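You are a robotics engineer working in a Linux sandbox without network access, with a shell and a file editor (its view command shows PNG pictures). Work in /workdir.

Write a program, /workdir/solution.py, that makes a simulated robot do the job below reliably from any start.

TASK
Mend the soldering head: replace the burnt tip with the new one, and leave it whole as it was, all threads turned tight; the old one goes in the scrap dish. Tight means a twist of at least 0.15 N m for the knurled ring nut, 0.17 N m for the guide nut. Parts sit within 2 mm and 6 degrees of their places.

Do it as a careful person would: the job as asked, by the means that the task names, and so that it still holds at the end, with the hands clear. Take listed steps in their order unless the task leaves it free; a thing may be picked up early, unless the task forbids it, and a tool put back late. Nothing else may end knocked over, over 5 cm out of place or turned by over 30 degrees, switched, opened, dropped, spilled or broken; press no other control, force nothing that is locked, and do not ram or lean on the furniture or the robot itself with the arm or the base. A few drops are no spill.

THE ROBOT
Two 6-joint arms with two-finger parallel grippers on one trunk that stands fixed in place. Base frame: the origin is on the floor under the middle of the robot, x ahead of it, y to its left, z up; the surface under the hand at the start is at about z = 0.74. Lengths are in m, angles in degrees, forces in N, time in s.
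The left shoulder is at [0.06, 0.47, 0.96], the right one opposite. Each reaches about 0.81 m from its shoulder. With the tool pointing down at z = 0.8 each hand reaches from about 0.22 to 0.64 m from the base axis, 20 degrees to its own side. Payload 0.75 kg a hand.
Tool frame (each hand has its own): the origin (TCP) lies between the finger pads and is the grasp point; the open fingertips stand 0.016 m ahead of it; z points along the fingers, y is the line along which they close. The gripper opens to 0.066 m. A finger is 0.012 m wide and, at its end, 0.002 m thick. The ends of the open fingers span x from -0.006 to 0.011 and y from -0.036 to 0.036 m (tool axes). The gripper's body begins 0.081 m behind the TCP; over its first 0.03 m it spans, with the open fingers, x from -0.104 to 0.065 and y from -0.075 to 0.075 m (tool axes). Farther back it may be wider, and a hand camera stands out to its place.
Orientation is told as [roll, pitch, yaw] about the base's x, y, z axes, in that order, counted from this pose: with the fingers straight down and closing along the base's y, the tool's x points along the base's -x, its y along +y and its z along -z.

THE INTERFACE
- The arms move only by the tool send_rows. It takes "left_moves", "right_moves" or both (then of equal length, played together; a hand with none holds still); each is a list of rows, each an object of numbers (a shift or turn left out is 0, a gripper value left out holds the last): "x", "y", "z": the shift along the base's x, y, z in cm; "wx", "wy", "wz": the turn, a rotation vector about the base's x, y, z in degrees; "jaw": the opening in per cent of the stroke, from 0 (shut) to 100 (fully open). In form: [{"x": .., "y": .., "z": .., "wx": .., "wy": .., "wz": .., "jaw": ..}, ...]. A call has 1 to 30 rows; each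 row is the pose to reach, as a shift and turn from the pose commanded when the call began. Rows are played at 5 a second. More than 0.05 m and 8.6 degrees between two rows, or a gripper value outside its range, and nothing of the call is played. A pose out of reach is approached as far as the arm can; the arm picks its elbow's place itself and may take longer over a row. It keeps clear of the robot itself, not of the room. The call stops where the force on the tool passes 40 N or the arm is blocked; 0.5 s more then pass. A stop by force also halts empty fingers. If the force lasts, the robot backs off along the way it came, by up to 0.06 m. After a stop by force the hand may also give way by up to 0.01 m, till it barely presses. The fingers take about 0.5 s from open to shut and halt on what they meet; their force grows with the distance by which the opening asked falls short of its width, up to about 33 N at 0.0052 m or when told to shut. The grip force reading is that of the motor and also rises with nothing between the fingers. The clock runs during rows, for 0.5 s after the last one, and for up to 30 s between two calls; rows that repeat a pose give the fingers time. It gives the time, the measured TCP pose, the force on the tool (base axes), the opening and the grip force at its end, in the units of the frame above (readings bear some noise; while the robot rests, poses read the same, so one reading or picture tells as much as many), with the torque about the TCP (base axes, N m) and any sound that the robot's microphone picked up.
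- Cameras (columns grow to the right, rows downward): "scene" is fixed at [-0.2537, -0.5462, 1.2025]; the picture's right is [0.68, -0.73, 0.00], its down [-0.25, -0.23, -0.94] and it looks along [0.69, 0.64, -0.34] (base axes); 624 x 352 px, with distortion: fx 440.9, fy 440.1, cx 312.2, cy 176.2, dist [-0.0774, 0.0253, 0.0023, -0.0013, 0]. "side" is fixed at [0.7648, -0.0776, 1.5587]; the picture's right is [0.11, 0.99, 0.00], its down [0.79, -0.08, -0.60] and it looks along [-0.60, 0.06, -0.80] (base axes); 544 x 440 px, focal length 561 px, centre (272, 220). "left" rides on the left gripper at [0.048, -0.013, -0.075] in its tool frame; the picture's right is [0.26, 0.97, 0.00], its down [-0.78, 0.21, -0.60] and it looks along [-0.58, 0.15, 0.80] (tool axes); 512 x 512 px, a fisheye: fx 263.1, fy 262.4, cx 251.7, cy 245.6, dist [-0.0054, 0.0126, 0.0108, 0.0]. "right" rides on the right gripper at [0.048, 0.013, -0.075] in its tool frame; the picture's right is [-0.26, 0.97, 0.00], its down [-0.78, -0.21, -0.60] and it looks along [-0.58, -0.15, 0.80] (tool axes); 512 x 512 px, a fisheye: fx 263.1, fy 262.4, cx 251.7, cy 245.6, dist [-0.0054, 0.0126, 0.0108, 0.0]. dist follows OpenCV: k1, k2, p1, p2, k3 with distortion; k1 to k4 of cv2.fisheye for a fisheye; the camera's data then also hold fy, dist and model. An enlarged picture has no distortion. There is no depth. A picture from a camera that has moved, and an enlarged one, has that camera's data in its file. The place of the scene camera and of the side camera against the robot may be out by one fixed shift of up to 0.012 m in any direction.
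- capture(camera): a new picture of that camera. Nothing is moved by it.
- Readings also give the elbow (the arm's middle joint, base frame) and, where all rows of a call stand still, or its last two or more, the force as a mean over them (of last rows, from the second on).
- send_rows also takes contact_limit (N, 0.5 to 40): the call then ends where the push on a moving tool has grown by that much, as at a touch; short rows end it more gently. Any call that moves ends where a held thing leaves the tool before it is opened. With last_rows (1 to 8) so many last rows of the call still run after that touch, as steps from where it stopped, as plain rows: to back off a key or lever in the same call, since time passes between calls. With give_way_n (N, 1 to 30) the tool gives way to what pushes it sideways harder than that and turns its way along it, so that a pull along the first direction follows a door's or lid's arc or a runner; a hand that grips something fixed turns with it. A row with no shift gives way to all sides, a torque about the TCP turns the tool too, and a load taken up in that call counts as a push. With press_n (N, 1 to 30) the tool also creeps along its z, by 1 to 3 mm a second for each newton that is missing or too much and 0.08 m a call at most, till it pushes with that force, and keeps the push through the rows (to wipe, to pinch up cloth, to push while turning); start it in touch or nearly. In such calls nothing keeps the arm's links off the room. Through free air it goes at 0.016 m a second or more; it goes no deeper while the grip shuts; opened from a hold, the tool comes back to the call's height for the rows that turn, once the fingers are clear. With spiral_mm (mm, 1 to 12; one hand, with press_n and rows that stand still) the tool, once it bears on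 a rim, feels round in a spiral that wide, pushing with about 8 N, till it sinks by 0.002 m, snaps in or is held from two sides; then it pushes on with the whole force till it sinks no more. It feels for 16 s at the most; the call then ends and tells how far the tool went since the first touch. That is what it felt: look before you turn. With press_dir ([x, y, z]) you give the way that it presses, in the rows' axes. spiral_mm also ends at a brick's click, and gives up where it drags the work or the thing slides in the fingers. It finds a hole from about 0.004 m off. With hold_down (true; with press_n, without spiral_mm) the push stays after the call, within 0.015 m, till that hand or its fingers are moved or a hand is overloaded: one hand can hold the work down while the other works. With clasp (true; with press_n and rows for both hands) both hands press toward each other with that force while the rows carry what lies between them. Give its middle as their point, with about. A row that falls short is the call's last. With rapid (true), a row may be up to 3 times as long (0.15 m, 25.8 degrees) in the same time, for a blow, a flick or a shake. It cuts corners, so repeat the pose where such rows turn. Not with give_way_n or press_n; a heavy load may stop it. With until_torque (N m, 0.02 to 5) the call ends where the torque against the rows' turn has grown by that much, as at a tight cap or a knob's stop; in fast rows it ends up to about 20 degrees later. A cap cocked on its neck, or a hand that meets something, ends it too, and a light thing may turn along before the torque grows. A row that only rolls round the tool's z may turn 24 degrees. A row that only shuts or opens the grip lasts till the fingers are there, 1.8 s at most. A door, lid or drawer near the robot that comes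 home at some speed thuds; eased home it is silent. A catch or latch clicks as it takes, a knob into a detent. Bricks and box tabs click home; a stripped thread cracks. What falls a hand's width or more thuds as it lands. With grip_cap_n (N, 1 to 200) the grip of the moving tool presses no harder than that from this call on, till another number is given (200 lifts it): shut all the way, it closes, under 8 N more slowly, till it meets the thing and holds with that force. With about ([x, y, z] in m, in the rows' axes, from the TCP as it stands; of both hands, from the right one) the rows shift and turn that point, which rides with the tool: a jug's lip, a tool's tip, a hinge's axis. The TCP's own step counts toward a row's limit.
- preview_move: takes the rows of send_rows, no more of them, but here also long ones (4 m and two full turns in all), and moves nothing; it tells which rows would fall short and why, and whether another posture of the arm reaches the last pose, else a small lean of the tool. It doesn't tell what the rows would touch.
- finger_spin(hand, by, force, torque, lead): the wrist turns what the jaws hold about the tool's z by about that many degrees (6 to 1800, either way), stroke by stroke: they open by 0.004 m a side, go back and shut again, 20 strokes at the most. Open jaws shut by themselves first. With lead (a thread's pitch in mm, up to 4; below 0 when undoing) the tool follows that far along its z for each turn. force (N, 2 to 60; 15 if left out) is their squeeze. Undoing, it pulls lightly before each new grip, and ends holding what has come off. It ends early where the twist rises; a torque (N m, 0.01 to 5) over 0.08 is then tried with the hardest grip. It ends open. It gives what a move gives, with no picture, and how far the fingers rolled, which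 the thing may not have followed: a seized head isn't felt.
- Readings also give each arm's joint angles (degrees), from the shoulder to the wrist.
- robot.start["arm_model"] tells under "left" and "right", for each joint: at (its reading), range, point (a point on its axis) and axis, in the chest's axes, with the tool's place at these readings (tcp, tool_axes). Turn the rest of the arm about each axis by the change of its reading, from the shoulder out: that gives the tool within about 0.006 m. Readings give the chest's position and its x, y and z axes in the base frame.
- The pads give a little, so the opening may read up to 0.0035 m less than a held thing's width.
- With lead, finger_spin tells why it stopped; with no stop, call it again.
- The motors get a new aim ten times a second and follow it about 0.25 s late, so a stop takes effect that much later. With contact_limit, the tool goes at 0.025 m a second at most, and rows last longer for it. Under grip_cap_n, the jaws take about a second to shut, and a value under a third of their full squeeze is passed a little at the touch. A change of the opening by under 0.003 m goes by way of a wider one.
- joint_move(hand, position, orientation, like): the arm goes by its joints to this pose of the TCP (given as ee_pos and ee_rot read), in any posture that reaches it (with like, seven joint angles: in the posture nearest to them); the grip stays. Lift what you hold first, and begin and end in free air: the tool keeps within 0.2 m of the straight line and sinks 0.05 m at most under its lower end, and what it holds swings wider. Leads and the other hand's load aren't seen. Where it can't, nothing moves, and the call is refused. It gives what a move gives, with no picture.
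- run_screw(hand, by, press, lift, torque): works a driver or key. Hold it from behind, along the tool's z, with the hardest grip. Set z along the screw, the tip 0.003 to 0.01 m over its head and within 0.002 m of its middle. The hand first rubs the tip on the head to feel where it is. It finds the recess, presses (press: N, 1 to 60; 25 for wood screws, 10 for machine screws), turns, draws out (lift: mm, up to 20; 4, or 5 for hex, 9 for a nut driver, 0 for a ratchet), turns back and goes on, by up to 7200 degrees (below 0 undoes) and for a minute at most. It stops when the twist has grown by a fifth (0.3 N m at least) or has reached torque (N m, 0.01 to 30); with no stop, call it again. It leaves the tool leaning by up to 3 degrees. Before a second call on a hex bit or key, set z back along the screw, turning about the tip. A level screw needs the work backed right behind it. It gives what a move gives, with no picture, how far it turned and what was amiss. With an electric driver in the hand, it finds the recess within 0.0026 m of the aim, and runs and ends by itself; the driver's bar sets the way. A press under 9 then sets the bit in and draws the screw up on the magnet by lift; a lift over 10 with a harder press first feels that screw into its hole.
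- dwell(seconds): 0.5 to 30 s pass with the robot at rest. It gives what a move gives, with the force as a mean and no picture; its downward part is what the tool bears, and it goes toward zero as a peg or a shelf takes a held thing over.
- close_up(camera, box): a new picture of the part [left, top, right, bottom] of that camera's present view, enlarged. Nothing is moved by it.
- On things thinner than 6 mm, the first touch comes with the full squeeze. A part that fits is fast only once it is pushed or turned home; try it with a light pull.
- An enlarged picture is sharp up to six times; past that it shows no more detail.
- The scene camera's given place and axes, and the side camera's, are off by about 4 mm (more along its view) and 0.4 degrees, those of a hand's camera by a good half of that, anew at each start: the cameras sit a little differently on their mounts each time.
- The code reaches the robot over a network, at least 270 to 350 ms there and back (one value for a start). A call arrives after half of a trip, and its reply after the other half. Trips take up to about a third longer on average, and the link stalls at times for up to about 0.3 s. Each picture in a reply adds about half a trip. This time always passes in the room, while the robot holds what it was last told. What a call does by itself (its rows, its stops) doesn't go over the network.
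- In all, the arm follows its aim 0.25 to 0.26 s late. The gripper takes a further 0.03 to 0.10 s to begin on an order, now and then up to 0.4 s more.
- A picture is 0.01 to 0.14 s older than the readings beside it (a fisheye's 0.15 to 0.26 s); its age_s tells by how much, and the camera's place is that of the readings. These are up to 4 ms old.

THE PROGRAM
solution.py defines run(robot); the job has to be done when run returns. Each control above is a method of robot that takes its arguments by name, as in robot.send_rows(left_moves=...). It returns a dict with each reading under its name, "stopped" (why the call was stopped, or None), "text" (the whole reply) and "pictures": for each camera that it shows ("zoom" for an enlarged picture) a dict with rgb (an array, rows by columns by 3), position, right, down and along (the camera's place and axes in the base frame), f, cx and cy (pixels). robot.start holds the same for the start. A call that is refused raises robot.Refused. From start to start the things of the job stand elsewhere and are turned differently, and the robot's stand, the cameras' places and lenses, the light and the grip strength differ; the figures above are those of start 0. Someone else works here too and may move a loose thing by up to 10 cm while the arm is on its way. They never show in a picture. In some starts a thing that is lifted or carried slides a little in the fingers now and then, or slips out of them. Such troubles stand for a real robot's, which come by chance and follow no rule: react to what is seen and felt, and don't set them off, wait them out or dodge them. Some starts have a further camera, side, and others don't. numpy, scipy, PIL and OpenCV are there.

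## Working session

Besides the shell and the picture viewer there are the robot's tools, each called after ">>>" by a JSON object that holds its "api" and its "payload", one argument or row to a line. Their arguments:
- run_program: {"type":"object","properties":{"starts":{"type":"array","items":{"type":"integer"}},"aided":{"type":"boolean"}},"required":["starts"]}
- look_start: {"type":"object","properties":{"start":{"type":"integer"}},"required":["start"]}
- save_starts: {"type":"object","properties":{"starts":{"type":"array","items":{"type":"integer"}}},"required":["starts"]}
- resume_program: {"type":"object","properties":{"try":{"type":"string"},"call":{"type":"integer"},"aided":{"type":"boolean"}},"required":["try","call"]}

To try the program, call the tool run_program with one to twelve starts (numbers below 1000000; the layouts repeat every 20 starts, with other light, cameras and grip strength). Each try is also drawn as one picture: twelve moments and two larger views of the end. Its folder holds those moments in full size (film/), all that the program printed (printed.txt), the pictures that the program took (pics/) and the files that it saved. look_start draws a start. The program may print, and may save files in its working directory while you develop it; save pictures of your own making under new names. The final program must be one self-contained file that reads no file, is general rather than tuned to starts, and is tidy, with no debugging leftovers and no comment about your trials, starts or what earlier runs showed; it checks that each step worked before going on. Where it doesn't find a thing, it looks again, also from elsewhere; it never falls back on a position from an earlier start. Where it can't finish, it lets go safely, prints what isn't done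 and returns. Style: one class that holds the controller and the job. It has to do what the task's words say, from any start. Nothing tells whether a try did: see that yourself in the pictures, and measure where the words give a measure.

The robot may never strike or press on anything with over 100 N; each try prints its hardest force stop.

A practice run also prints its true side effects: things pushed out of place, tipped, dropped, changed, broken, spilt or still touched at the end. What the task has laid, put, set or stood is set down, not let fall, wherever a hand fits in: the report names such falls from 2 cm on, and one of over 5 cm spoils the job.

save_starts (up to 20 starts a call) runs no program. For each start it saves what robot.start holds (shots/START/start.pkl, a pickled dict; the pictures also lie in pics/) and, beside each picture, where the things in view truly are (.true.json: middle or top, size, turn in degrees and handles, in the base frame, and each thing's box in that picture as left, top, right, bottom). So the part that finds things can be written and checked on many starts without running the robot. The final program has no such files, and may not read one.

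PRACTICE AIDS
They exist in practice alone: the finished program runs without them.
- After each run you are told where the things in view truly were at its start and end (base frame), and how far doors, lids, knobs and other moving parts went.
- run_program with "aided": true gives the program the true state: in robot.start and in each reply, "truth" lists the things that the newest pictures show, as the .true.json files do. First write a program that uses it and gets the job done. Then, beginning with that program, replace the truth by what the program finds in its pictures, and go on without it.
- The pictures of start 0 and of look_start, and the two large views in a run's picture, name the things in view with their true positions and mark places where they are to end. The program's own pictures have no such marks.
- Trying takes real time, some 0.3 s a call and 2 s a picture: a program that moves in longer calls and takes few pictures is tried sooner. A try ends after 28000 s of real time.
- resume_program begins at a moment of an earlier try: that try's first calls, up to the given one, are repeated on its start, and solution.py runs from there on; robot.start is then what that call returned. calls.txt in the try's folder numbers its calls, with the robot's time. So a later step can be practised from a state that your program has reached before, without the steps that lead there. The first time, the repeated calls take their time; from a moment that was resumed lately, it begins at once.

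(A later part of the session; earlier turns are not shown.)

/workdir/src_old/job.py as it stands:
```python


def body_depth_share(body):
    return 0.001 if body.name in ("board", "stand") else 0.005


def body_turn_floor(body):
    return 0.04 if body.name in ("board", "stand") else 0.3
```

```bash
cd /workdir; cat src/job.py
```

```text
    # ------------------------------------------------------------ finding things

    def find_kit(self, view, first):
        """Searches the table in front of the robot for the board with the stand on it."""
        back = inverse(self.where(view.arm.camera))
        kit = Record(solids=BOARD + STAND, middle=self.board.middle)
        places = [pose(at, heading * EZ) for at in lattice((300, 400, 500), range(-100, 301, 100))
                  for heading in range(-8, 9, 4)]
        fits = search(view, back, places, 100, 6, (6.0, 6, 6, 3, 3, 2), kit,
                      [(back @ self.where(view.arm), fingers(view.arm.gap, -70))])
        if not fits or fits[0].agreement < 0.48 or fits[0].points < 300:
            return False
        if first:
            found = inverse(back) @ fits[0].place
            level = pose(apply(found, kit.middle) * [1, 1, 0], heading_of(found) * EZ)
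            self.assume(self.board, None, level, (30, 30, 2, 0, 0, 6))
        return self.observe(view, self.stand, fits[0].place) and self.observe(view, self.board)

    def find_dish(self, view):
        """Finds the dish by its colour, then by its outline."""
        board = self.where(self.board)
        patch = red_patch(view, inverse(self.where(view.arm.camera)) @ board, np.array([0, -150, BOARD_TOP + 14]))
        if patch is None or not (88 < patch.sides[0] < 125 and 62 < patch.sides[1] < 95):
            return False
        on_board = clearance(patch.place[None, :3, 3] - 18 * EZ, BOARD[:1])[0] < 15
        level = raised(patch.place, (BOARD_TOP if on_board else TABLE_TOP) - patch.place[2, 3])
        self.assume(self.dish, self.board, level, (5, 5, 0.3, 0.3, 0.3, 4))
        self.observe(view, self.dish)
        return True

    def not_red_in_dish(self, view, *sought):
        """The points of the dish's mouth that are in sight and yet do not look red."""
        mouth = apply(inverse(self.where(view.arm.camera)) @ self.where(self.dish), DISH_MOUTH)
        seen = in_sight(view, mouth, self.in_the_way(view, self.dish, *sought))
        return DISH_MOUTH[seen[~looks_red(view, project(view, mouth[seen]))]]

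    def find_in_dish(self, view, tip):
        """Looks into the dish, from right over it, for a patch of a tip's size."""
        eye = apply(inverse(self.where(self.dish)), self.where(view.arm.camera)[:3, 3])
        patch = self.not_red_in_dish(view, tip) if np.linalg.norm(eye[:2]) < 130 and self.find_dish(view) else ()
        if not 0.035 < len(patch) / len(DISH_MOUTH) < 0.16:
            return False
        lying = resting(patch.mean(0), 4, 0, tip.falls[0]) @ pose(-tip.middle)
        self.expect(tip, self.board, self.dish.place @ lying, (5, 5, 1, 1, 1, 45))
        return True

    def floor_under(self, spot):
        """Height of what a small thing would rest on at this spot of the board's frame."""
        column = lattice([spot[0]], [spot[1]], np.arange(TABLE_TOP, 762.1, 0.2))
        floors = (np.eye(4), BOARD), (self.stand.place, STAND[:1]), (self.dish.place, DISH[:1])
        inside = [clearance(apply(inverse(place), column), solids) < 0.05 for place, solids in floors]
        return column[np.any(inside, axis=0), 2].max(initial=TABLE_TOP)

    def with_rider(self, part):
        """A part, and the ring nut if that rides on it."""
        return [each for each in self.parts if part in (each, each.parent)]

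    def expect(self, part, parent, place, spread):
        """Takes a part to be at a place; a ring nut that rides on it has sunk onto the floor or its thread."""
        self.assume(part, parent, place, spread)
        for nut in self.parts:
            if nut.parent is part:
                on_thread = inverse(part.home) @ raised(nut.home, nut.thread)
                self.assume(nut, part, on_thread if parent is self.stand else np.eye(4), (0.3, 0.3, 0.5, 0.5, 0.5, 0))

    def find_seated(self, whole, part):
        """Looks for a part at the places where it can be caught upright."""
        seats = [(self.stand, raised(part.home, lift)) for lift in (part.thread, *part.ledges[1:])]
        if part is self.new_tip:
            seats.append((self.board, NEW_TIP_SEAT))
        if part is self.old_tip:
            seats.append((self.sleeve.parent, self.sleeve.place))
        for parent, place in seats:
            self.expect(part, parent, place, (0.7, 0.7, 1.5, 3, 3, 6 if part.headings else 0))
            if self.inspect(whole, part, CERTAIN if parent is self.stand else PLAIN):
                return True
        return False

    def find_fallen(self, whole, part, around):
        """Searches a square of the floor, around a spot of the board's frame, for a part at rest."""
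        tiles = around + lattice(range(-45, 46, 30), range(-45, 46, 30))
        tiles = tiles[(TABLE_FRONT < tiles[:, 0]) & (tiles[:, 0] < LEAFLET_FRONT)]
        if not len(tiles):
            return False
        view = self.enlarged(whole, apply(self.where(self.board), around), 230)
        back, bodies = inverse(self.where(view.arm.camera)) @ self.where(self.board), self.with_rider(part)
        others = self.in_the_way(view, *bodies)
        overlook(view, others)
        places = []
        for spot in tiles:
            floor = self.floor_under(spot)
            places += [resting(spot, floor, heading, rest) for rest in (UPRIGHT, *part.falls)
                       for heading in (range(0, 360, 9) if rest[0] % 180 or part.headings else (0,))]
        body = Record(solids=[solid for each in bodies for solid in each.solids], middle=part.middle)
        for fit in search(view, back, places, 30, 2, (2, 2, 1.5, 1.5, 1.5, 4), body, others)[:3]:
            place = inverse(back) @ fit.place
            axis = apply(raised(place, 2), np.linspace(4, part.height - 4, 5)[:, None] * EZ)
            free = self.room_for(part, axis, (self.board, self.stand, self.dish, *self.parts)) > 3
            if fit.agreement > 0.4 and free and axis[:, 0].mean() < LEAFLET_FRONT:
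                self.expect(part, self.board, place, (1.5, 1.5, 2, 3, 3, 2))
                if self.inspect(whole, part, CERTAIN):
                    return True
        return False

    def find_part(self, whole, part):
        """Searches a view for a part, from under the hand outward."""
        under = apply(inverse(self.where(self.board)), self.where(whole.arm)[:3, 3]) * [1, 1, 0] + BOARD_TOP * EZ
        squares = sorted(lattice((-120, 0, 120), (-120, 0, 120)), key=np.linalg.norm)
        return (part is self.old_tip and self.find_in_dish(whole, part) or self.find_seated(whole, part)
                or any(self.find_fallen(whole, part, under + shift) for shift in squares))

    def look_around(self, point, found):
        """Takes a hand to a point, and to places about it, till `found(arm)` is true."""
        for shift in ((0, 0, 0), (-30, -140, 0), (-30, 140, 0), (-110, 0, 0), (70, -70, 0), (70, 70, 0), (0, -260, 0)):
            choices = []
            for arm in [arm for arm in self.arms if arm.load] or self.arms:
                outward = bearing(point + shift - arm.chain.points[0])
                goal = self.leant(arm, self.overhead(arm, pose(point + shift, pointing(outward))))
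                strain = self.strain(arm, goal)
                if strain < math.inf and lean_of(goal) < 30 and self.joints_for(arm, goal) is not None:
                    choices.append((strain + 0.5 * arm.parked, arm, goal))
            if choices:
                _, arm, goal = min(choices, key=lambda choice: choice[0])
                self.travel(arm, goal)
                if not arm.load:
                    self.set_gap(arm, STROKE)
                if found(arm):
                    return True
        return False

    def find_again(self, thing):
        """Looks for the kit, the dish or a part, beginning over the place where it was last known to be."""
        def found(arm):
            if thing is self.board:
                return self.find_kit(self.picture(arm), True)
            return self.find_dish(self.look(arm)) if thing is self.dish else self.find_part(self.look(arm), thing)

        parent, place = thing.parent, thing.place
        if not self.look_around(apply(self.where(thing), thing.middle) + 260 * thing.large * EZ, found):
            self.assume(thing, parent, place, (3, 3, 3, 3, 3, 3))
            raise Trouble(f"the {thing.name} was not found", thing)

    def survey(self):
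        """Calibrates the hand cameras by the fingers, and finds the kit and the dish."""
        views = []
        for arm in self.arms:
            view = self.noted(arm, self.robot.start["pictures"][arm.name])
            self.observe(self.enlarged(view, apply(self.where(arm), (5, 0, 5)), 98), arm)
            if self.find_kit(view, not views):
                views.insert(0, view)
        if not views:
            self.board.place = pose((380, 20, 0))
            self.find_again(self.board)
        if not any(self.find_dish(view) for view in views):
            self.dish.place = pose((0, -210, TABLE_TOP))
            self.find_again(self.dish)

    # ------------------------------------------------------------ choosing arms, grips and places

    def strain(self, arm, goal, lift=0.0, spare=0.0):
        """How awkward a tool pose is for an arm; infinite if it, or a lift from it, leaves no reach to spare."""
        if lean_of(goal) > 66 or abs(goal[2, 1]) > 0.56 or apply(goal, WRIST)[0] < TRUNK_FRONT:
            return math.inf
        reach = self.wrist_from_shoulder(arm, goal)
        stretch = max(np.linalg.norm(reach), np.linalg.norm(reach + lift * EZ))
        if stretch > LONGEST_REACH - spare:
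            return math.inf
        roll = wrap(heading_of(goal) + 180 - bearing(reach))
        return (roll / 120) ** 2 + lean_of(goal) / 6 + 10 * abs(goal[2, 1]) + max(stretch - 540, 0) / 100

    def gaps_for(self, part, grip):
        """Finger gaps on a part and round it, for a tool pose in its frame."""
        return np.array([part.width, part.opening]) + part.oblong * (abs(grip[1, 1]) > 0.7)

    def crowding(self, goal, part, gap):
        """How short of room the open hand is, handling a part at this tool pose: 0 is roomy, 1 just fits."""
        things = [(self.where(thing), thing.solids) for thing in (self.board, self.stand, self.dish, *self.parts)
                  if thing not in self.with_rider(part)] + [(self.where(self.board), SURROUNDINGS)]
        worst = 0.0
        for points, beside, below, leeway in ((GRIPPER_BODY, 12, 6, 5), (finger_points(gap), 3, 0, 2.4)):
            points = apply(raised(goal, beside - below), points)
            least = min(clearance(apply(inverse(place), points), solids).min() for place, solids in things)
            worst = max(worst, (beside - least) / leeway)
        return worst

    def off_floor(self, goal, width):
        """A tool pose, raised if need be so that the fingertips, shut on a part, stay just off the floor."""
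        tips = apply(inverse(self.where(self.board)) @ goal, finger_points(width + 2))
        return raised(goal, max(self.floor_under(tips[tips[:, 2].argmin()]) + 0.5 - tips[:, 2].min(), 0))

    def easiest(self, arm, part, grip, places, lift):
        """Least cost, and the place among several that has it, of handling a part with this arm and grip."""
        spare, fits = (0, 1.4) if arm.load else (4, 1.0)
        strains, best = [self.strain(arm, place @ grip, lift, spare) for place in places], (math.inf, None)
        width, opening = self.gaps_for(part, grip)
        for index in np.argsort(strains):
            if strains[index] >= best[0]:
                break
            goal = self.off_floor(places[index] @ grip, width)
            crowding = self.crowding(goal, part, opening) if goal[2, 3] < (places[index] @ grip)[2, 3] + 9 else math.inf
            cost = strains[index] + 12 * crowding
            if crowding < fits and cost < best[0] and self.joints_for(arm, goal) is not None:
                best = cost, places[index]
        return best

    def grip_on(self, part, heading, lean=0.0, shift=(0, 0, 0)):
        """Tool pose in a part's frame; a nut is held on the axis of the wrist's roll."""
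        return pose(part.hold + shift, pointing(heading, lean)) @ pose((0 if part.thread else -3, 0, -8))

    def takes(self, part, place):
        """The ways to take a part that rests at a base pose."""
        if tilt_of(place) < 25:
            grips = [self.grip_on(part, heading, lean) for heading in part.headings or (0,) for lean in LEANS]
        else:
            grips = [self.grip_on(part, heading, lean, shift) for heading in ((0, 180) if part.headings else (0,))
                     for lean in range(-180, 180, 6) for shift in part.shifts]
        starts = [place] if part.headings else spun(place)
        ways = [(arm, grip, *self.easiest(arm, part, grip, starts, part.ledges[0] + 8))
                for arm in self.arms for grip in grips]
        return [Record(arm=arm, grip=grip, cost=cost, start=start) for arm, grip, cost, start in ways if cost < math.inf]

    def best_take(self, part, takes, site):
        """The best of the ways to take a part with which it can also be put at a site, else None."""
        spots, best = [self.where(site.frame) @ place for place in site.places], (math.inf, None)
        for take in sorted(takes, key=lambda take: take.cost):
            if take.cost < best[0]:
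                cost = take.cost + self.easiest(take.arm, part, take.grip, spots, site.entry + 8)[0]
                best = (cost, take) if cost < best[0] else best
        return best[1]

    def plan_turning(self, nut, way):
        """Arm, and its tool pose in the stand's frame, from which a nut's strokes begin (way 1 undoes)."""
        stand, choices = self.where(self.stand), []
        for arm in self.arms:
            for stance in nut.stances:
                goal = self.leant(arm, stand @ nut.home @ self.grip_on(nut, stance))
                choices.append((self.strain(arm, goal), arm, goal))
        for _, arm, goal in sorted(choices, key=lambda choice: choice[0]):
            joints = self.joints_for(arm, goal)
            if joints is not None and abs(joints[5]) + nut.stroke / 2 < 168 and lean_of(goal) < 10:
                return arm, inverse(stand) @ goal @ pose(turn=way * nut.stroke / 2 * EZ)
        raise Trouble(f"no arm can turn the {nut.name}")

    def room_for(self, part, points, things):
        """Distance from points of the board's frame to the nearest of some things, a part itself aside."""
        points = apply(self.where(self.board), points)
        return min(clearance(apply(inverse(self.where(thing)), points), thing.solids).min()
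                   for thing in things if thing not in self.with_rider(part))

    def room_aside(self, part, place):
        """How far the axis of a part, at a place of the board's frame, is from the loose things."""
        axis = apply(place, lattice((0,), (0, part.hold[1]), np.linspace(5, part.height, 4)))
        return self.room_for(part, axis, (self.stand, self.dish, *self.parts))
< truncated lines 255-405 >
...ess_n=4, spiral_mm=3, press_dir=[0, 0, -1])
                self.regain_aim(arm)
                self.loosen(self.stand, (0.5, 0.5, 0, 0, 0, 0.3))
            if height() > ledge - 2.5 or np.linalg.norm(self.miss(arm, goal(0), foot)[:2]) > 5:
                return False
        for depth in (1.5, 2.5):
            if height() > 0.8:
                self.glide(arm, goal(-depth), 35, free=False)
        return height() < site.play

    def put(self, arm, site, spot):
        """Sets the load down at a spot of a site."""
        part = arm.load
        goal = lambda lift: raised(self.where(site.frame) @ spot, lift) @ inverse(part.place)
        self.travel(arm, goal(site.entry + 10))
        self.look_at(arm, site)
        self.glide(arm, goal(site.entry + 10), 130)
        self.line_up(arm, lambda: goal(site.entry + 4), site)
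        if not self.slide_on(arm, goal, site):
            self.glide(arm, raised(self.where(arm), 35), 40)
            raise Trouble(f"the {part.name} does not go on")
        self.let_go(arm, self.stand if site.frame is self.stand else self.board)
        self.glide(arm, raised(self.where(arm), 35), 60)

    def see_resting(self, arm, part):
        """Makes sure that a part which was set down on a floor has come to rest there."""
        foot, floor = part.place[:3, 3], self.floor_under(apply(part.place, part.middle))
        if tilt_of(part.place) < 15:
            place = resting(foot, floor, heading_of(part.place), UPRIGHT)
            self.expect(part, self.board, place, (1.5, 1.5, 0.5, 0.5, 0.5, 1.5 if part.headings else 0))
        else:
            place = resting(foot, floor, bearing(part.place[:3, 2]), part.falls[0])
            self.expect(part, self.board, place, (4, 4, 1, 1.5, 1.5, 8))
        whole = self.look(arm)
        for each in self.with_rider(part)[::-1]:
            if not self.inspect(whole, each):
                raise Trouble(f"the {each.name} is not seen where it was set down", each)

    def carry(self, part, wanted):
        """Brings a part to the first site that it can reach, if need be by stopovers; tells the arm."""
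        for _ in range(4):
            sites = itertools.chain(wanted, self.stopovers(part, wanted))
            if part.parent not in self.arms:
                takes = self.takes(part, self.where(part))
                take = takes and next(filter(None, (self.best_take(part, takes, site) for site in sites)), None)
                if not take:
                    raise Trouble(f"no arm can take the {part.name}")
                self.spin(part, take.start)
                self.take(part, take.arm, take.grip)
            arm = part.parent
            for index, site in enumerate(itertools.chain(wanted, self.stopovers(part, wanted))):
                spots = [self.where(site.frame) @ place for place in site.places]
                spot = self.easiest(arm, part, inverse(part.place), spots, site.entry + 4)[1]
                if spot is not None:
                    break
            else:
                raise Trouble(f"the {part.name} cannot be put down as it is held")
            self.put(arm, site, inverse(self.where(site.frame)) @ spot)
            if site.frame is not self.stand:
                self.see_resting(arm, part)
            if index < len(wanted):
                return arm
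        raise Trouble(f"no grip on the {part.name} serves")

    def stands_aside(self, part):
        return part.parent is self.board and tilt_of(part.place) < 10 and self.room_aside(part, part.place) > 12

    def shelve(self, part):
        """Stands a part on the board, out of the way."""
        if not self.stands_aside(part):
            self.carry(part, self.shelves(part))

    def bare_tip(self):
        """Takes the sleeve off; should the tip come along inside, it is bared where the two were set down."""
        self.shelve(self.sleeve)
        tip, arm = self.old_tip, next(arm for arm in self.arms if not arm.parked)
        parent, place = tip.parent, tip.place
        self.assume(tip, self.board, self.sleeve.place, (0.4, 0.4, 1, 1, 1, 0))
        if self.inspect(self.look(arm), tip, PLAIN):
            raise Trouble("the burnt tip came along in the sleeve")
        self.assume(tip, parent, place, (0.2, 0.2, 0.1, 0, 0, 0) if parent is self.stand else (2, 2, 0.3, 0.5, 0.5, 0))

    def in_dish(self, part):
        middle = apply(inverse(self.where(self.dish)) @ self.where(part), part.middle)
        return part.parent is self.board and (np.abs(middle) < (47, 32, 25)).all()

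    def scrap(self, part):
        """Lays a tip in the dish, leaning far over with its foot on the floor."""
        self.shelve(self.sleeve)
        sites = []
        for tilt, askew in ((60, 45), (45, 60), (45, 90), (30, 90)):
            lying = pose((-22, 0, 2 + 6.1 * math.sin(math.radians(tilt))), tilt * EY)
            places = [pose(turn=turn * EZ) @ lying @ pose(turn=side * EZ) for side in (0, 180) for end in (0, 180)
                      for turn in range(end - askew, end + askew + 1, 15)]
            sites.append(Record(frame=self.dish, places=places, ledges=(), across=3.0, entry=16, play=9))
        if not self.in_dish(part):
            self.carry(part, sites)
        if not self.in_dish(part):
            raise Trouble(f"the {part.name} is not in the dish")

    def seated(self, part):
        return part.parent is self.stand and self.risen(part) < part.thread + 2.5

    def fit(self, part):
        """Puts a part on the head; a nut is left at the start of its thread."""
        place = raised(part.home, part.thread)
        if part.parent in self.arms and self.turned(part, part.as_taken):
            self.shelve(part)
        if not self.seated(part):
            site = Record(frame=self.stand, places=[place] if part.headings else spun(place), ledges=part.ledges,
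                          across=1.0 if part is self.sleeve else 0.45, entry=part.ledges[0], play=2.5)
            arm = self.carry(part, [site])
            self.expect(part, self.stand, place, (0.3, 0.3, 2.0, 0.7, 0.7, 0.5 if part.headings else 0))
            self.loosen(self.stand, (0.5, 0.5, 0, 0, 0, 0.3))
            if not (self.inspect(self.look(arm), part) and self.seated(part)):
                raise Trouble(f"the {part.name} does not sit on the head", part)
        self.expect(part, self.stand, place, (0.2, 0.2, 0.3, 0.3, 0.3, 0))
        if self.ring_nut.parent is part:
            self.attach(self.ring_nut, self.stand)

    # ------------------------------------------------------------ threads

    def risen(self, part):
        """Height of a part on the head over its seat."""
        return part.place[2, 3] - part.home[2, 3]

    def spin_nut(self, arm, nut, way, strokes):
        """Strokes that each grip, roll, let go and roll back; the nut is expected to follow its thread."""
        start, end = arm.aim, arm.aim + way * nut.stroke * arm.undoing
        together = 30 // (4 + 2 * math.ceil(nut.stroke / 23.5))
        for done in range(0, strokes, together):
            count = min(together, strokes - done)
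            stop = self.send(arm, [start, end, end, end, start, start] * count, ([0] * 3 + [nut.opening] * 3) * count)
            if stop:
                raise Trouble(f"turning the {nut.name} was {stop}")

    def follow_nut(self, arm, nut, stance, turn):
        """After a turn (degrees, undoing): sees how high the nut is, and centres the hand on it again."""
        height = np.clip(self.risen(nut) + turn / 360 * nut.pitch, 0, nut.thread)
        nut.place = raised(nut.place, height - self.risen(nut))
        self.loosen(nut, (0.05, 0.05, 0.1 + abs(turn) / 720, 0, 0, 0))
        self.loosen(self.stand, (1, 1, 0, 0, 0, 0.7))
        self.inspect(self.look(arm), nut)
        self.settle(arm, self.where(self.stand) @ stance, 0.7, height=1.8)

    def unscrew(self, nut):
        """Turns a nut till it rests loose on the start of its thread."""
        arm, stance = self.plan_turning(nut, 1)
        self.reach_round(arm, nut, lambda: self.where(self.stand) @ stance)
        start = arm.aim
        self.send(arm, [start + angle * arm.undoing for angle in (0, 2, 6, 12, 20, 30, 40, 40, 40, 0, 0)],
                  [0] * 8 + [nut.opening] * 3)
        turned, strokes = 40, math.ceil(400 / nut.stroke)
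        needed = 360 * (nut.thread - self.risen(nut)) / nut.pitch + 150
        while turned < needed or self.risen(nut) < nut.thread - 1:
            if turned > needed + 1800:
                raise Trouble(f"the {nut.name} does not come off")
            count = min(strokes, math.ceil((needed - turned) / nut.stroke)) if turned < needed else strokes
            self.spin_nut(arm, nut, 1, count)
            self.follow_nut(arm, nut, stance, count * nut.stroke)
            turned += count * nut.stroke
        self.assume(nut, self.stand, raised(nut.home, nut.thread), (0.2, 0.2, 0.3, 0, 0, 0))
        if nut is self.ring_nut:
            self.attach(nut, self.sleeve)

    def twist(self, arm):
        """Torque that resists tightening."""
        return -arm.torque @ self.where(arm)[:3, 2]

    def feel_stroke(self, arm, nut):
        """One tightening stroke that stops at a rise of the twist; tells whether there was one."""
        start = arm.aim
        self.set_gap(arm, 0)
        angles = np.linspace(0, nut.stroke, nut.stroke // 12 + 1)[1:]
        stop = self.send(arm, [start - angle * arm.undoing for angle in angles], until_torque=SNUG)
        felt, back = stop is not None or self.twist(arm) > SNUG + 0.04, arm.aim + (start - arm.aim) * ROLL
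        self.send(arm, [arm.aim, back, back], [nut.opening] * 3)
        self.regain_aim(arm)
        return felt

    def draw_tight(self, arm, nut):
        """Small steps till the twist stays at TIGHT; tells whether it got there."""
        start, twists = arm.aim, [0.0]
        self.set_gap(arm, 0)
        tight = False
        while not tight and len(twists) < 16:
            self.send(arm, [arm.aim - 4 * arm.undoing] * 2)
            twists.append(self.twist(arm))
            tight = np.mean(sorted(twists)[-2:]) > TIGHT
        self.send(arm, [arm.aim, start, start], [nut.opening] * 3)
        return tight

    def screw_tight(self, nut):
        """Runs a nut down its thread and draws it tight."""
        if not self.seated(nut):
            self.fit(nut)
        arm, stance = self.plan_turning(nut, -1)
        self.reach_round(arm, nut, lambda: self.where(self.stand) @ stance)
        free_run = 360 * (min(self.risen(nut), nut.thread) / nut.pitch - 0.8)
        turned, strokes = 0, math.ceil(400 / nut.stroke)
        while turned < 4300:
            count = min(strokes, int((free_run - turned) / nut.stroke))
            felt = False
            if turned and count > 0:
                self.spin_nut(arm, nut, -1, count)
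            else:
                count = 0
                while not felt and count < (strokes if turned else 1):
                    felt, count = self.feel_stroke(arm, nut), count + 1
            turned += count * nut.stroke
            if turned > nut.stroke or felt:
                self.follow_nut(arm, nut, stance, -count * nut.stroke)
            if felt and self.risen(nut) < 1.5 and self.draw_tight(arm, nut):
                self.assume(nut, self.stand, nut.home, (0.2, 0.2, 0.1, 0, 0, 0))
                self.loosen(self.stand, (1, 1, 0, 0, 0, 1))
                return
        raise Trouble(f"the {nut.name} does not get tight")

    # ------------------------------------------------------------ the job

    def look_over(self):
        """Makes sure, from beside the head, that all its parts are in their places."""
        arm = next(arm for arm in self.arms if not arm.parked)
        self.rise(arm)
        whole = self.look(arm)
        for part in (self.new_tip, self.sleeve, self.ring_nut, self.guide, self.guide_nut):
            if not (self.inspect(whole, part) and self.risen(part) < 2):
                raise Trouble(f"the {part.name} is not seen in its place")

    def steps(self):
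        return [
            ("find the kit", self.survey),
            ("unscrew the guide nut", lambda: self.unscrew(self.guide_nut)),
            ("take off the guide nut", lambda: self.shelve(self.guide_nut)),
            ("take off the wire guide", lambda: self.shelve(self.guide)),
            ("unscrew the ring nut", lambda: self.unscrew(self.ring_nut)),
            ("take off the sleeve and the ring nut", self.bare_tip),
            ("scrap the burnt tip", lambda: self.scrap(self.old_tip)),
            ("fit the new tip", lambda: self.fit(self.new_tip)),
            ("fit the sleeve and the ring nut", lambda: self.fit(self.sleeve)),
            ("tighten the ring nut", lambda: self.screw_tight(self.ring_nut)),
            ("fit the wire guide", lambda: self.fit(self.guide)),
            ("fit the guide nut", lambda: self.fit(self.guide_nut)),
            ("tighten the guide nut", lambda: self.screw_tight(self.guide_nut)),
            ("look the head over", self.look_over),
        ]

    def attempt(self, name, step):
        """Tries a step several times, first finding again whatever went missing."""
        missing, searches = None, 0
        for _ in range(6):
            try:
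                if missing:
                    searches += 1
                    self.find_again(missing)
                missing, searches = None, 0
                step()
                return True
            except (Trouble, self.robot.Refused, np.linalg.LinAlgError) as trouble:
                print(f"{name}: {trouble}")
                missing = getattr(trouble, "missing", None) or missing
                if searches > 1:
                    break
        return False

    def withdraw(self):
        """Sets down whatever is still held, and takes both hands away from the work."""
        for arm in self.arms:
            if arm.load and not self.attempt(f"set down the {arm.load.name}", lambda part=arm.load: self.shelve(part)):
                self.attempt("lower the hand", lambda: self.lower_load(arm))
        for arm in self.arms:
            self.attempt("take the hand away", lambda: self.park(arm))

    def lower_load(self, arm):
        """Lets go of a load as soon as it touches whatever is under it."""
        if arm.load:
            self.regain_aim(arm)
            rows = [{"z": -1.0 * step} for step in range(1, 26)]
            self.sense(self.robot.send_rows(**{f"{arm.name}_moves": rows}, contact_limit=8))
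            arm.aim, arm.aim_known = arm.joints, False
            self.let_go(arm, self.board)

    def run(self):
        undone = []
        for name, step in self.steps():
            tip_astray = undone == ["scrap the burnt tip"] and self.old_tip.parent is self.board
            if (undone and not tip_astray) or not self.attempt(name, step):
                undone.append(name)
        self.withdraw()
        print("Not done: " + "; ".join(undone) if undone else "The head is whole again with its new tip.")
```

```bash
cd /workdir; sed -n 250,410p src/job.py
```

```text
    def room_aside(self, part, place):
        """How far the axis of a part, at a place of the board's frame, is from the loose things."""
        axis = apply(place, lattice((0,), (0, part.hold[1]), np.linspace(5, part.height, 4)))
        return self.room_for(part, axis, (self.stand, self.dish, *self.parts))

    def shelves(self, part, rest=UPRIGHT, heading=0):
        """Sites on the board, a part's own first, that are free for it to be set down at."""
        sites = []
        for spot in dict.fromkeys((part.shelf, *SPARE_SHELVES)):
            place = resting(spot, self.floor_under(spot), heading, rest)
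            if rest is UPRIGHT:
                places = [place] if part.headings else spun(place)
            else:
                places = spun(place @ pose(-part.middle), (0, 180))
            if self.room_aside(part, places[0]) > 18:
                sites.append(Record(frame=self.board, places=places, ledges=(), across=2.0, play=5,
                                    entry=9 * (len(self.with_rider(part)) - 1)))
        return sites

    def stopovers(self, part, wanted):
        """Where a part can wait for a new grip, upright or lying, so that it can be brought on from there."""
        rest = UPRIGHT if part.headings else part.falls[0]
        turned = [site for heading in (180, 135, 225, 90, 270, 45, 315) for site in self.shelves(part, rest, heading)]
        for site in self.shelves(part) + turned:
            takes = self.takes(part, self.where(self.board) @ site.places[0])
            if any(self.best_take(part, takes, onward) for onward in wanted):
                yield site

    # ------------------------------------------------------------ getting there

    def overhead(self, arm, goal):
        """Tool pose over `goal` at which the hand and its load pass over the kit."""
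        points = np.r_[finger_points(arm.gap), GRIPPER_BODY]
        if arm.load:
            points = np.r_[points, apply(arm.load.place, lattice((-12, 12), (-12, 12), (-9, arm.load.height)))]
        return raised(goal, max(OVERHEAD - apply(goal, points)[:, 2].min(), 0))

    def rise(self, arm):
        self.regain_aim(arm)
        above = self.overhead(arm, self.where(arm))
        if above[2, 3] > self.where(arm)[2, 3] + 6:
            self.glide(arm, above, 130)

    def park(self, arm):
        if not arm.parked:
            self.rise(arm)
            self.swing_to(arm, PARKED)
            arm.parked = True

    def travel(self, arm, goal):
        """Takes the hand, above everything, to the place over `goal`; the other arm makes way."""
        for other in self.arms:
            if other is not arm:
                self.park(other)
        arm.parked = False
        self.rise(arm)
        self.sweep(arm, self.overhead(arm, goal))

    def reach_round(self, arm, part, goal):
        """Brings the open fingers round a part; `goal()` tells the tool pose as it is known by now."""
        hover, opening = part.height - part.hold[2] + 17, self.gaps_for(part, inverse(self.where(part)) @ goal())[1]
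        self.travel(arm, goal())
        self.look(arm)
        self.glide(arm, raised(goal(), hover), 130, max(opening, 25))
        if not self.inspect(self.look(arm), part):
            raise Trouble(f"the {part.name} is not where it was", part)
        self.settle(arm, self.leant(arm, raised(goal(), hover - 3)), 1.5, height=5)
        self.glide(arm, goal(), 40, opening)
        self.settle(arm, goal(), 0.6)

    # ------------------------------------------------------------ carrying

    def lose(self, arm):
        part, arm.load = arm.load, None
        self.attach(part, self.board)
        raise Trouble(f"the {part.name} left the fingers", part)

    def take(self, part, arm, grip):
        """Grips a part and draws it off its seat."""
        width, opening = self.gaps_for(part, grip)
        self.reach_round(arm, part, lambda: self.off_floor(self.where(part) @ grip, width))
        self.set_gap(arm, 0, part.squeeze)
        if abs(arm.gap - width) > 2:
            self.set_gap(arm, opening)
            raise Trouble(f"the fingers did not close on the {part.name}", part)
        seat = part.parent
        self.attach(part, arm)
        self.loosen(part, (0.4, 0.4, 0.4, 1, 1.5, 1), self.where(arm) @ pose(8 * EZ))
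        arm.load, part.as_taken, start = part, part.place, self.where(arm)
        if self.ring_nut.parent is part:
            self.assume(self.ring_nut, part, inverse(part.home) @ self.ring_nut.home, (0.2, 0.2, 0.2, 1.5, 1.5, 0))
        self.glide(arm, raised(start, 12), 30)
        if arm.force[2] < -7:
            self.glide(arm, start, 30, free=False)
            self.let_go(arm, seat)
            raise Trouble(f"the {part.name} is stuck")
        self.glide(arm, raised(start, max(part.ledges[0] + 8, 22)), 60)

    def let_go(self, arm, support):
        part, arm.load = arm.load, None
        opening = self.gaps_for(part, inverse(part.place))[1]
        self.attach(part, support)
        self.set_gap(arm, opening)

    def turned(self, part, before):
        """Whether a held part now sits askew to an earlier pose in the fingers."""
        return np.linalg.norm(swing(before[:3, 2], part.place[:3, 2])) > 8

    def see_load(self, arm, whole):
        """Sees how the load sits in the fingers, in which it may have slid or turned."""
        part, before = arm.load, arm.load.place
        for spread, proof in zip(PLAY_IN_FINGERS, (CERTAIN, PLAIN, 0)):
            self.loosen(part, spread, self.where(arm) @ pose(8 * EZ))
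            if self.inspect(whole, part, proof):
                break
        else:
            raise Trouble(f"the {part.name} is not seen in the fingers")
        if self.turned(part, before):
            raise Trouble(f"the {part.name} has turned in the fingers")

    def look_at(self, arm, site):
        """Looks at the kit and the load, and makes sure of the dish if that is the site."""
        view = self.look(arm)
        self.see_load(arm, view)
        if site.frame is self.dish:
            self.loosen(self.dish, (2, 2, 0.5, 1, 1, 2))
            outlined = self.observe(view, self.dish)
            if len(self.not_red_in_dish(view)) > (0.2 if outlined else 0.065) * len(DISH_MOUTH):
                raise Trouble("the scrap dish is not where it was", self.dish)

    def line_up(self, arm, goal, site):
        """Holds the load at `goal()`, by pictures of both the load and the site."""
        part = arm.load
        for _ in range(3):
            self.look_at(arm, site)
            far = self.miss(arm, goal(), part.place[:3, 3])
            self.settle(arm, goal(), site.across, part.place[:3, 3])
            if np.linalg.norm(far[:2]) < 5 and np.linalg.norm(far[3:]) < 3:
                return

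    def slide_on(self, arm, goal, site):
        """Lowers the load past its ledges; tells whether it got down.

        Where it catches, it is slid back over the middle, still pressing, and then feels round in a spiral.
        """
        foot = arm.load.place[:3, 3]
        height = lambda: -self.miss(arm, goal(0), foot)[2]
        for ledge in site.ledges:
            if height() > ledge - 2.5:
                self.glide(arm, goal(max(ledge - 7, -1.5)), 25, free=False)
            if height() > ledge - 2.5:
                centred = self.joints_for(arm, goal(height()), arm.joints)
                self.send(arm, [] if centred is None else [arm.aim + centred - arm.joints])
            if height() > ledge - 2.5:
                self.send(arm, [arm.aim] * 3, press_n=4, spiral_mm=3, press_dir=[0, 0, -1])
                self.regain_aim(arm)
                self.loosen(self.stand, (0.5, 0.5, 0, 0, 0, 0.3))
            if height() > ledge - 2.5 or np.linalg.norm(self.miss(arm, goal(0), foot)[:2]) > 5:
                return False
        for depth in (1.5, 2.5):
```

```bash
cd /workdir; cat src/ctrl.py
```

```text
# ---------------------------------------------------------------- the controller and the job

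class Trouble(Exception):
    """A step that could not be done; `missing` is a thing that has to be found before the next try."""

    def __init__(self, text, missing=None):
        super().__init__(text)
        self.missing = missing


class SolderingHeadRepair:
    """Keeps a tree of frames (arms, cameras, things) whose places a Kalman filter takes from pictures."""

    def __init__(self, robot):
        self.robot = robot
        self.frames, self.doubt = [], np.zeros((0, 0))
        self.arms = [self.new_arm(name) for name in ("left", "right")]
        self.board = self.new_frame("board", None, np.eye(4), np.zeros(6), BOARD, (0, 0, 750), large=True)
        self.stand = self.new_frame("stand", self.board, np.eye(4), (1, 1, 0, 0, 0, 1), STAND, (0, -10, 790), True)
        self.dish = self.new_frame("scrap dish", self.board, np.eye(4), np.zeros(6), DISH, 10 * EZ)

        self.guide_nut = self.new_part("guide nut", GUIDE_NUT, STUD + 858 * EZ, height=14, width=23.2, opening=32,
                                       hold=(0, 0, 13), ledges=(6,), thread=6.0, pitch=1.0, stroke=70,
                                       stances=(-90, 90), shelf=(-60, 145), falls=((90, 12.5), (44, 4.8), (180, 14)))
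        self.guide = self.new_part("wire guide", GUIDE, STUD + 848 * EZ, height=34, width=17.3, opening=32,
                                   hold=(0, 25.5, 11), ledges=(22, 8), headings=(-90, 90), oblong=26, shelf=(0, 150),
                                   falls=((90, 9), (-90, 9)), shifts=((0, -15.5, -2.5),))
        self.ring_nut = self.new_part("ring nut", RING_NUT, 825 * EZ, height=16, width=23.8, opening=34,
                                      hold=(0, 0, 10.5), ledges=(62.5, 29.5), thread=4.5, pitch=0.75, stroke=180,
                                      stances=range(-180, 180, 30), shelf=(-58, 194), falls=((90, 13), (180, 16.5)))
        self.sleeve = self.new_part("sleeve", SLEEVE, 834 * EZ, height=36, width=11.2, opening=26,
                                    hold=(0, 0, 31), ledges=(67, 52), shelf=(-58, 194), falls=((94, 13),), squeeze=11)
        self.old_tip, self.new_tip = (
            self.new_part(name, TIP, 832 * EZ, height=60, width=7.5, opening=17, hold=(0, 0, 36), ledges=(25.4,),
                          shelf=SPARE_SHELVES[0], falls=((92, 6.1),), shifts=((0, 0, 0), (0, 0, -14)))
            for name in ("burnt tip", "new tip"))
        self.assume(self.new_tip, self.board, NEW_TIP_SEAT, (0.6, 0.6, 0.1, 0.5, 0.5, 0))
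        self.parts = [self.guide_nut, self.guide, self.ring_nut, self.sleeve, self.old_tip, self.new_tip]
        self.sense(robot.start)

    # ------------------------------------------------------------ frames and their doubt

    def new_frame(self, name, parent, place, spread, solids=(), middle=(0, 0, 0), large=False):
        frame = Record(name=name, parent=parent, place=place, solids=solids, middle=np.array(middle, float),
                       large=large, chain=None, slot=slice(len(self.doubt), len(self.doubt) + 6))
        self.doubt = block_diag(self.doubt, np.diag(np.square(spread, dtype=float)))
        self.frames.append(frame)
        return frame

    def new_arm(self, name):
        start = self.robot.start
        chain = chain_of(start["arm_model"][name], np.array(start["chest position"]) * 1000)
        root = self.new_frame(f"{name} shoulder", None, np.eye(4), (3, 3, 3, 0, 0, 0))
        arm = self.new_frame(name, root, None, SLIP, middle=(3, 0, 0))
        mount = inverse(chain.tool) @ view_of(start["pictures"][name]).told
        camera = self.new_frame(f"{name} camera", arm, mount, (2, 2, 2, 0.2, 0.2, 0.2))
        vars(arm).update(chain=chain, camera=camera, told_mount=mount, slip=np.zeros(6), seen_at=chain.at,
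                         aim=chain.at, aim_known=False, lags=LAGS.copy(), load=None, parked=False,
                         undoing=-np.sign(chain.axes[5] @ chain.tool[:3, 2]) * ROLL)
        return arm

    def new_part(self, name, solids, home, height, hold, **traits):
        """A part of the head.

        hold: the point that goes between the pads; width, opening: finger gaps on it and round it;
        ledges: heights over its seat at which it may catch going on; shelf: where it waits on the pad;
        headings, oblong: those at which a part that is not round is held, and how much wider it is crosswise;
        falls, shifts: the ways in which it rests when it has fallen over, and how far from `hold` it is then taken;
        thread, pitch: of a nut; stroke, stances: the free turn of the hand, and headings of its middle.
        """
        part = self.new_frame(name, self.stand, pose(home), (0.2, 0.2, 0.1, 0, 0, 0), solids, height / 2 * EZ)
        vars(part).update(headings=None, oblong=0, thread=0.0, shifts=((0, 0, 0),), squeeze=HARDEST_GRIP)
        vars(part).update(traits, home=pose(home), hold=np.array(hold, float), height=height)
        return part

    def where(self, frame):
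        """Believed pose of a frame in the base frame; an arm's frame is that of its tool."""
        own = forward(frame.chain, frame.joints + frame.slip) if frame.chain else frame.place
        return own if frame.parent is None else self.where(frame.parent) @ own

    def slopes(self, frame):
        """How a frame shifts and turns (base axes) with each value that the filter estimates."""
        if frame is None:
            return np.zeros((6, len(self.doubt)))
        slopes = self.slopes(frame.parent)
        if frame.chain:
            tool, own = forward(frame.chain, frame.joints + frame.slip, True)
            slopes[:, frame.slot] = adjoint(pose(tool[:3, 3])) @ own
        else:
            slopes[:, frame.slot] = adjoint(self.where(frame) @ pose(frame.middle))
        return slopes

    def slopes_between(self, frame, other):
        """The same against another frame, in the first one's axes and about its middle."""
        return adjoint(inverse(self.where(frame) @ pose(frame.middle))) @ (self.slopes(frame) - self.slopes(other))

    def revise(self, change):
        for frame in self.frames:
            step = change[frame.slot]
            if frame.chain:
                frame.slip = frame.slip + step
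            else:
                frame.place = frame.place @ about(frame.middle, step[3:], step[:3])

    def loosen(self, frame, spread, axes=None):
        """Admits that a frame may have moved by that much, in its own axes or in those of a base pose."""
        into = np.eye(6) if axes is None else adjoint(inverse(self.where(frame) @ pose(frame.middle)) @ axes)
        self.doubt[frame.slot, frame.slot] += into @ np.diag(np.square(spread)) @ into.T

    def assume(self, frame, parent, place, spread):
        """Puts a frame at a place of another one, in whose axes the spread is told; what was believed is forgotten."""
        frame.parent, frame.place = parent, place
        self.doubt[frame.slot], self.doubt[:, frame.slot] = 0, 0
        self.loosen(frame, spread, self.where(frame) @ pose(frame.middle, place[:3, :3].T))

    def attach(self, frame, parent):
        """Lets a frame, where it is, ride on another one."""
        change = np.eye(len(self.doubt))
        change[frame.slot] = self.slopes_between(frame, parent)
        self.doubt = change @ self.doubt @ change.T
        frame.parent, frame.place = parent, inverse(self.where(parent)) @ self.where(frame)

    def spin(self, part, place):
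        """Redraws the frame of a round part, turned about its axis so that it has this base pose."""
        turn = inverse(self.where(part)) @ place
        change = np.eye(len(self.doubt))
        change[part.slot, part.slot] = adjoint(inverse(turn))
        self.doubt = change @ self.doubt @ change.T
        part.place = part.place @ turn

    # ------------------------------------------------------------ readings and moves

    def sense(self, reply):
        for arm in self.arms:
            read = lambda key: np.array(reply[f"{arm.name}_{key}"], float)
            axes = Rotation.from_euler("xyz", read("ee_rot"), degrees=True).as_matrix() @ pointing(0)
            arm.joints = solve(arm.chain, pose(read("ee_pos") * 1000, axes), read("joint angles")[arm.chain.moving])[0]
            arm.gap, arm.force, arm.torque = read("finger_gap") * 1000, read("contact_force"), read("wrist_torque")
            arm.solids = fingers(arm.gap)
        return reply

    def hand(self, arm, joints):
        """True pose of the tool at these joint readings."""
        return arm.parent.place @ forward(arm.chain, joints + arm.slip)

    def joints_for(self, arm, goal, near=None):
        """Joint readings at which the tool truly is at `goal`, else None; without `near`, wrist unflipped."""
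        start = PARKED if near is None else near + arm.slip
        joints, miss = solve(arm.chain, inverse(arm.parent.place) @ goal, start)
        joints = joints - arm.slip
        low, high = arm.chain.range.T + [[2], [-2]]
        if near is None:
            joints[5], low[3:], high[3:] = wrap(joints[5]), (-80, 12, -165), (80, 120, 165)
        return joints if miss < 0.05 and ((low < joints) & (joints < high)).all() else None

    def wrist_from_shoulder(self, arm, goal):
        return apply(goal, WRIST) - apply(arm.parent.place, arm.chain.points[1])

    def leant(self, arm, goal):
        """The tool pose, leaning outward as far as the arm needs to reach it."""
        for _ in range(60):
            reach = self.wrist_from_shoulder(arm, goal)
            if np.linalg.norm(reach) < LONGEST_REACH:
                break
            goal = about(apply(goal, 8 * EZ), unit(np.cross(goal[:3, 2], reach))) @ goal
        return goal

    def swing_to(self, arm, joints):
        """Free-air move by the joints; it also makes the commanded pose known."""
        goal = forward(arm.chain, joints)
        angles = Rotation.from_matrix(goal[:3, :3] @ pointing(0)).as_euler("xyz", degrees=True)
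        like = np.zeros(7)
        like[arm.chain.moving] = joints
        self.sense(self.robot.joint_move(hand=arm.name, position=(goal[:3, 3] / 1000).tolist(),
                                         orientation=angles.tolist(), like=like.tolist()))
        arm.aim, arm.aim_known = joints.copy(), True

    def regain_aim(self, arm):
        if not arm.aim_known:
            self.swing_to(arm, arm.joints + arm.lags.mean(0))

    def send(self, arm, aims, gaps=None, **options):
        """Plays commanded joint angles, and finger gaps, as rows; returns why they stopped early."""
        legs = zip([arm.aim, *aims], aims, gaps or [None] * len(aims))
        steps = [(step, gap) for start, end, gap in legs for step in row_steps(arm.chain, start, end)]
        for first in range(0, len(steps), 30):
            origin, rows = forward(arm.chain, arm.aim), []
            for aim, gap in steps[first:first + 30]:
                way = difference(origin, forward(arm.chain, aim)) * [0.1, 0.1, 0.1, 1, 1, 1]
                rows.append(dict(zip(("x", "y", "z", "wx", "wy", "wz"), way.tolist())))
                if gap is not None:
                    rows[-1]["jaw"] = 100 * gap / STROKE
            reply = self.sense(self.robot.send_rows(**{f"{arm.name}_moves": rows}, **options))
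            stop = reply["stopped"] or ("held short of its goal" if "out of reach" in reply["text"] else None)
            arm.aim = aim
            if stop or "press_n" in options:
                arm.aim, arm.aim_known = arm.joints + np.clip(0, *arm.lags), False
            if arm.load and (arm.gap < arm.load.width - 4 or "left the tool" in (stop or "")):
                self.lose(arm)
            if stop:
                return stop
        return None

    def follow(self, arm, path, gap=None, free=True):
        """Leads the joints along a path, taking up each one's friction lag where it sets off."""
        at, lag, aims = arm.joints, arm.aim - arm.joints, []
        way = np.zeros(6, int)
        for joints in path:
            way = np.where(np.abs(joints - at) > STILL, np.sign(joints - at), way).astype(int)
            at = np.where(np.abs(joints - at) > STILL, joints, at)
            aims.append((at, way))
        sets_off = np.array([next((way[k] for _, way in aims if way[k]), 0) for k in range(6)])
        lag_for = lambda way: np.where(way == 0, lag, np.where(way > 0, arm.lags[1], arm.lags[0]))
        aims = [arm.joints + lag_for(sets_off)] + [at + lag_for(np.where(way, way, sets_off)) for at, way in aims]
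        before, farthest = arm.joints, aims[-1]
        aims += [farthest, at + arm.lags.mean(0)]
        stop = self.send(arm, aims, [gap] * len(aims))
        if stop:
            raise Trouble(f"the {arm.name} arm was {stop}")
        for k in np.flatnonzero(np.abs(at - before) > 2 * STILL) if free and arm.aim_known else ():
            side = int(way[k] > 0)
            learnt = arm.lags[side, k] + LEARNING[k] * (farthest[k] - arm.joints[k] - arm.lags[side, k])
            arm.lags[side, k] = np.clip(learnt, LAGS[side, k] - LAG_PLAY[k], LAGS[side, k] + LAG_PLAY[k])

    def glide(self, arm, goal, speed=100.0, gap=None, free=True):
        """Moves the tool on a straight line, leaning it where the arm would fall short."""
        start = self.where(arm)
        way = difference(start, goal)
        path = [arm.joints]
        for share in eased(max(7 * np.linalg.norm(way[:3]) / speed, np.linalg.norm(way[3:]) / 5)):
            path.append(self.joints_for(arm, self.leant(arm, between(start, goal, share)), path[-1]))
            if path[-1] is None:
                raise Trouble(f"the {arm.name} hand cannot reach {np.round(goal[:3, 3])}")
        self.follow(arm, path[1:], gap, free)

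    def sweep(self, arm, goal):
        """Moves through free air to a tool pose, with each joint turning evenly."""
        start, joints = arm.joints, self.joints_for(arm, self.leant(arm, goal))
        if joints is None:
            raise Trouble(f"the {arm.name} arm has no posture for {np.round(goal[:3, 3])}")
        way = difference(self.where(arm), self.hand(arm, joints))
        count = max(np.linalg.norm(way[:3]) / 27, np.linalg.norm(way[3:]) / 5, np.abs(joints - start).max() / 7)
        self.follow(arm, [start + share * (joints - start) for share in eased(count)])

    def miss(self, arm, goal, point):
        """Shift that `point` of the tool still has to make, and the turn, to be at `goal`."""
        now = self.where(arm)
        return np.r_[apply(goal, point) - apply(now, point), difference(now, goal)[3:]]

    def nudge(self, arm, goal, point):
        """Brings a point of the tool over its goal with the wrist alone, whose steps are finest."""
        miss = self.miss(arm, goal, point)
        slopes = np.array([self.miss(arm, self.hand(arm, arm.joints + step), point) for step in np.eye(6)[3:]]).T
        weights = np.array([1, 1, 0.05, 0.3, 0.3, 0.3])
        step = np.linalg.lstsq(slopes * weights[:, None], miss * weights, rcond=None)[0]
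        step = np.r_[0, 0, 0, step * (np.abs(step) > STILL[3:] / 2)]
        lag = np.where(step > 0, arm.lags[1], arm.lags[0])
        self.send(arm, [np.where(step != 0, arm.joints + step + lag, arm.aim)])

    def settle(self, arm, goal, across, point=(0, 0, 10), height=1.6):
        """Corrects till a point of the tool is that near its goal, asking less with each try."""
        for patience in np.linspace(1, 1.6, 12):
            miss = self.miss(arm, goal, point) / patience
            if np.linalg.norm(miss[:2]) > max(2.2, across) or abs(miss[2]) > height or np.linalg.norm(miss[3:]) > 1:
                self.glide(arm, goal, 30)
            elif np.linalg.norm(miss[:2]) > across:
                self.nudge(arm, goal, point)
            else:
                return
        miss = self.miss(arm, goal, point)
        if np.linalg.norm(miss[:2]) > across + 3 or abs(miss[2]) > height + 4 or np.linalg.norm(miss[3:]) > 4:
            arm.aim, arm.aim_known = arm.joints, False
            raise Trouble(f"the {arm.name} hand does not get to its place")

    def set_gap(self, arm, gap, squeeze=HARDEST_GRIP):
        self.send(arm, [arm.aim] * 2, [gap] * 2, grip_cap_n=squeeze)

    # ------------------------------------------------------------ seeing

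    def picture(self, arm):
        return self.noted(arm, self.robot.capture(camera=arm.name)["pictures"][arm.name])

    def enlarged(self, whole, point, size):
        """Close-up of `size` mm around a point, from the camera that took the whole picture."""
        spot = apply(inverse(self.where(whole.arm.camera)), point)
        half = np.clip(whole.focal[0] * math.atan2(size / 2, np.linalg.norm(spot)), 43, 130)
        u, v = np.clip(project(whole, spot), half, whole.size - half)
        window = [int(u - half), int(v - half), int(u + half), int(v + half)]
        return self.noted(whole.arm, self.robot.close_up(camera=whole.arm.name, box=window)["pictures"]["zoom"])

    def noted(self, arm, picture):
        """View of a hand camera; the farther the arm has moved, the less its calibration is trusted."""
        view = view_of(picture)
        view.arm = arm
        arm.joints = solve(arm.chain, view.told @ inverse(arm.told_mount), arm.joints)[0]
        moved = 0.03 + min(np.linalg.norm((arm.joints - arm.seen_at) * [1, 1, 1, 0.5, 0.5, 0.2]) / 30, 1.0)
        arm.seen_at = arm.joints
        self.loosen(arm, SLIP_DRIFT * math.sqrt(moved))
        self.loosen(arm.parent, ROOT_DRIFT * math.sqrt(moved))
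        return view

    def in_the_way(self, view, *bodies):
        """Poses in camera axes and solids of all that may hide these bodies."""
        back = inverse(self.where(view.arm.camera))
        things = [(thing, thing.solids) for thing in (self.board, self.stand, self.dish, *self.parts)]
        things += [(arm, fingers(arm.gap, -70)) for arm in self.arms]
        return [(back @ self.where(thing), solids) for thing, solids in things if thing not in bodies]

    def observe(self, view, body, near=None, proof=0.0):
        """Fits a body's outline to a view and, if it agrees, revises all frames by it.

        `near` is its pose in camera axes, where a search has told that already.
        `proof` asks for more than the least agreement, the more so the fewer points of the outline are seen.
        """
        camera = view.arm.camera
        expect = lambda: inverse(self.where(camera)) @ self.where(body)
        slopes = self.slopes_between(body, camera)
        sight = apply(inverse(expect()), np.zeros(3)) - body.middle
        depth, turn = (0.001, 0.04) if body.large else (0.005, 0.3)
        floor = block_diag(0.06 ** 2 * np.eye(3) + np.outer(sight, sight) * depth ** 2, np.eye(3) * turn ** 2)
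        doubt = slopes @ self.doubt @ slopes.T + floor
        others = self.in_the_way(view, body)
        if near is None:
            fit = track(view, expect(), doubt, body, others)
        else:
            fit = fit_pose(view, near, expect(), doubt, body, others)
        miss = offset(expect(), fit.place, body.middle)
        fit.surprise = math.sqrt(miss @ np.linalg.solve(doubt, miss))
        view.fit = fit
        if fit.points < 20 or fit.agreement < 0.45 + proof / math.sqrt(fit.points) or fit.surprise > 7:
            return False
        gain = self.doubt @ slopes.T @ np.linalg.inv(doubt)
        self.revise(gain @ miss)
        left = offset(expect(), fit.place, body.middle) - (miss - slopes @ gain @ miss)
        self.revise(gain @ left)
        self.doubt = self.doubt - gain @ (doubt - fit.doubt) @ gain.T
        return True

    def look(self, arm):
        """Takes a picture, and from it the hand's place against as much of the kit as is in view."""
        view = self.picture(arm)
        for widening in (1, 3):
            shown = {body.name: (self.observe(view, body), view.fit.points) for body in (self.stand, self.board)}
            if not any(points > 180 and not seen for seen, points in shown.values()):
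                return view
            if not shown["board"][0]:
                self.loosen(arm, widening * 5 * SLIP_DRIFT)
            self.loosen(self.stand, widening * np.array([2, 2, 0, 0, 0, 1.5]))
        if not any(seen for seen, _ in shown.values()):
            raise Trouble(f"the {arm.name} camera does not see the kit", self.board)
        return view

    def inspect(self, whole, part, proof=0.0):
        """Takes a part's place from a close-up; tells whether it was seen."""
        middle, size = apply(self.where(part), part.middle), 90 if part.headings else max(50, 1.6 * part.height)
        return self.observe(self.enlarged(whole, middle, size), part, proof=proof)
```

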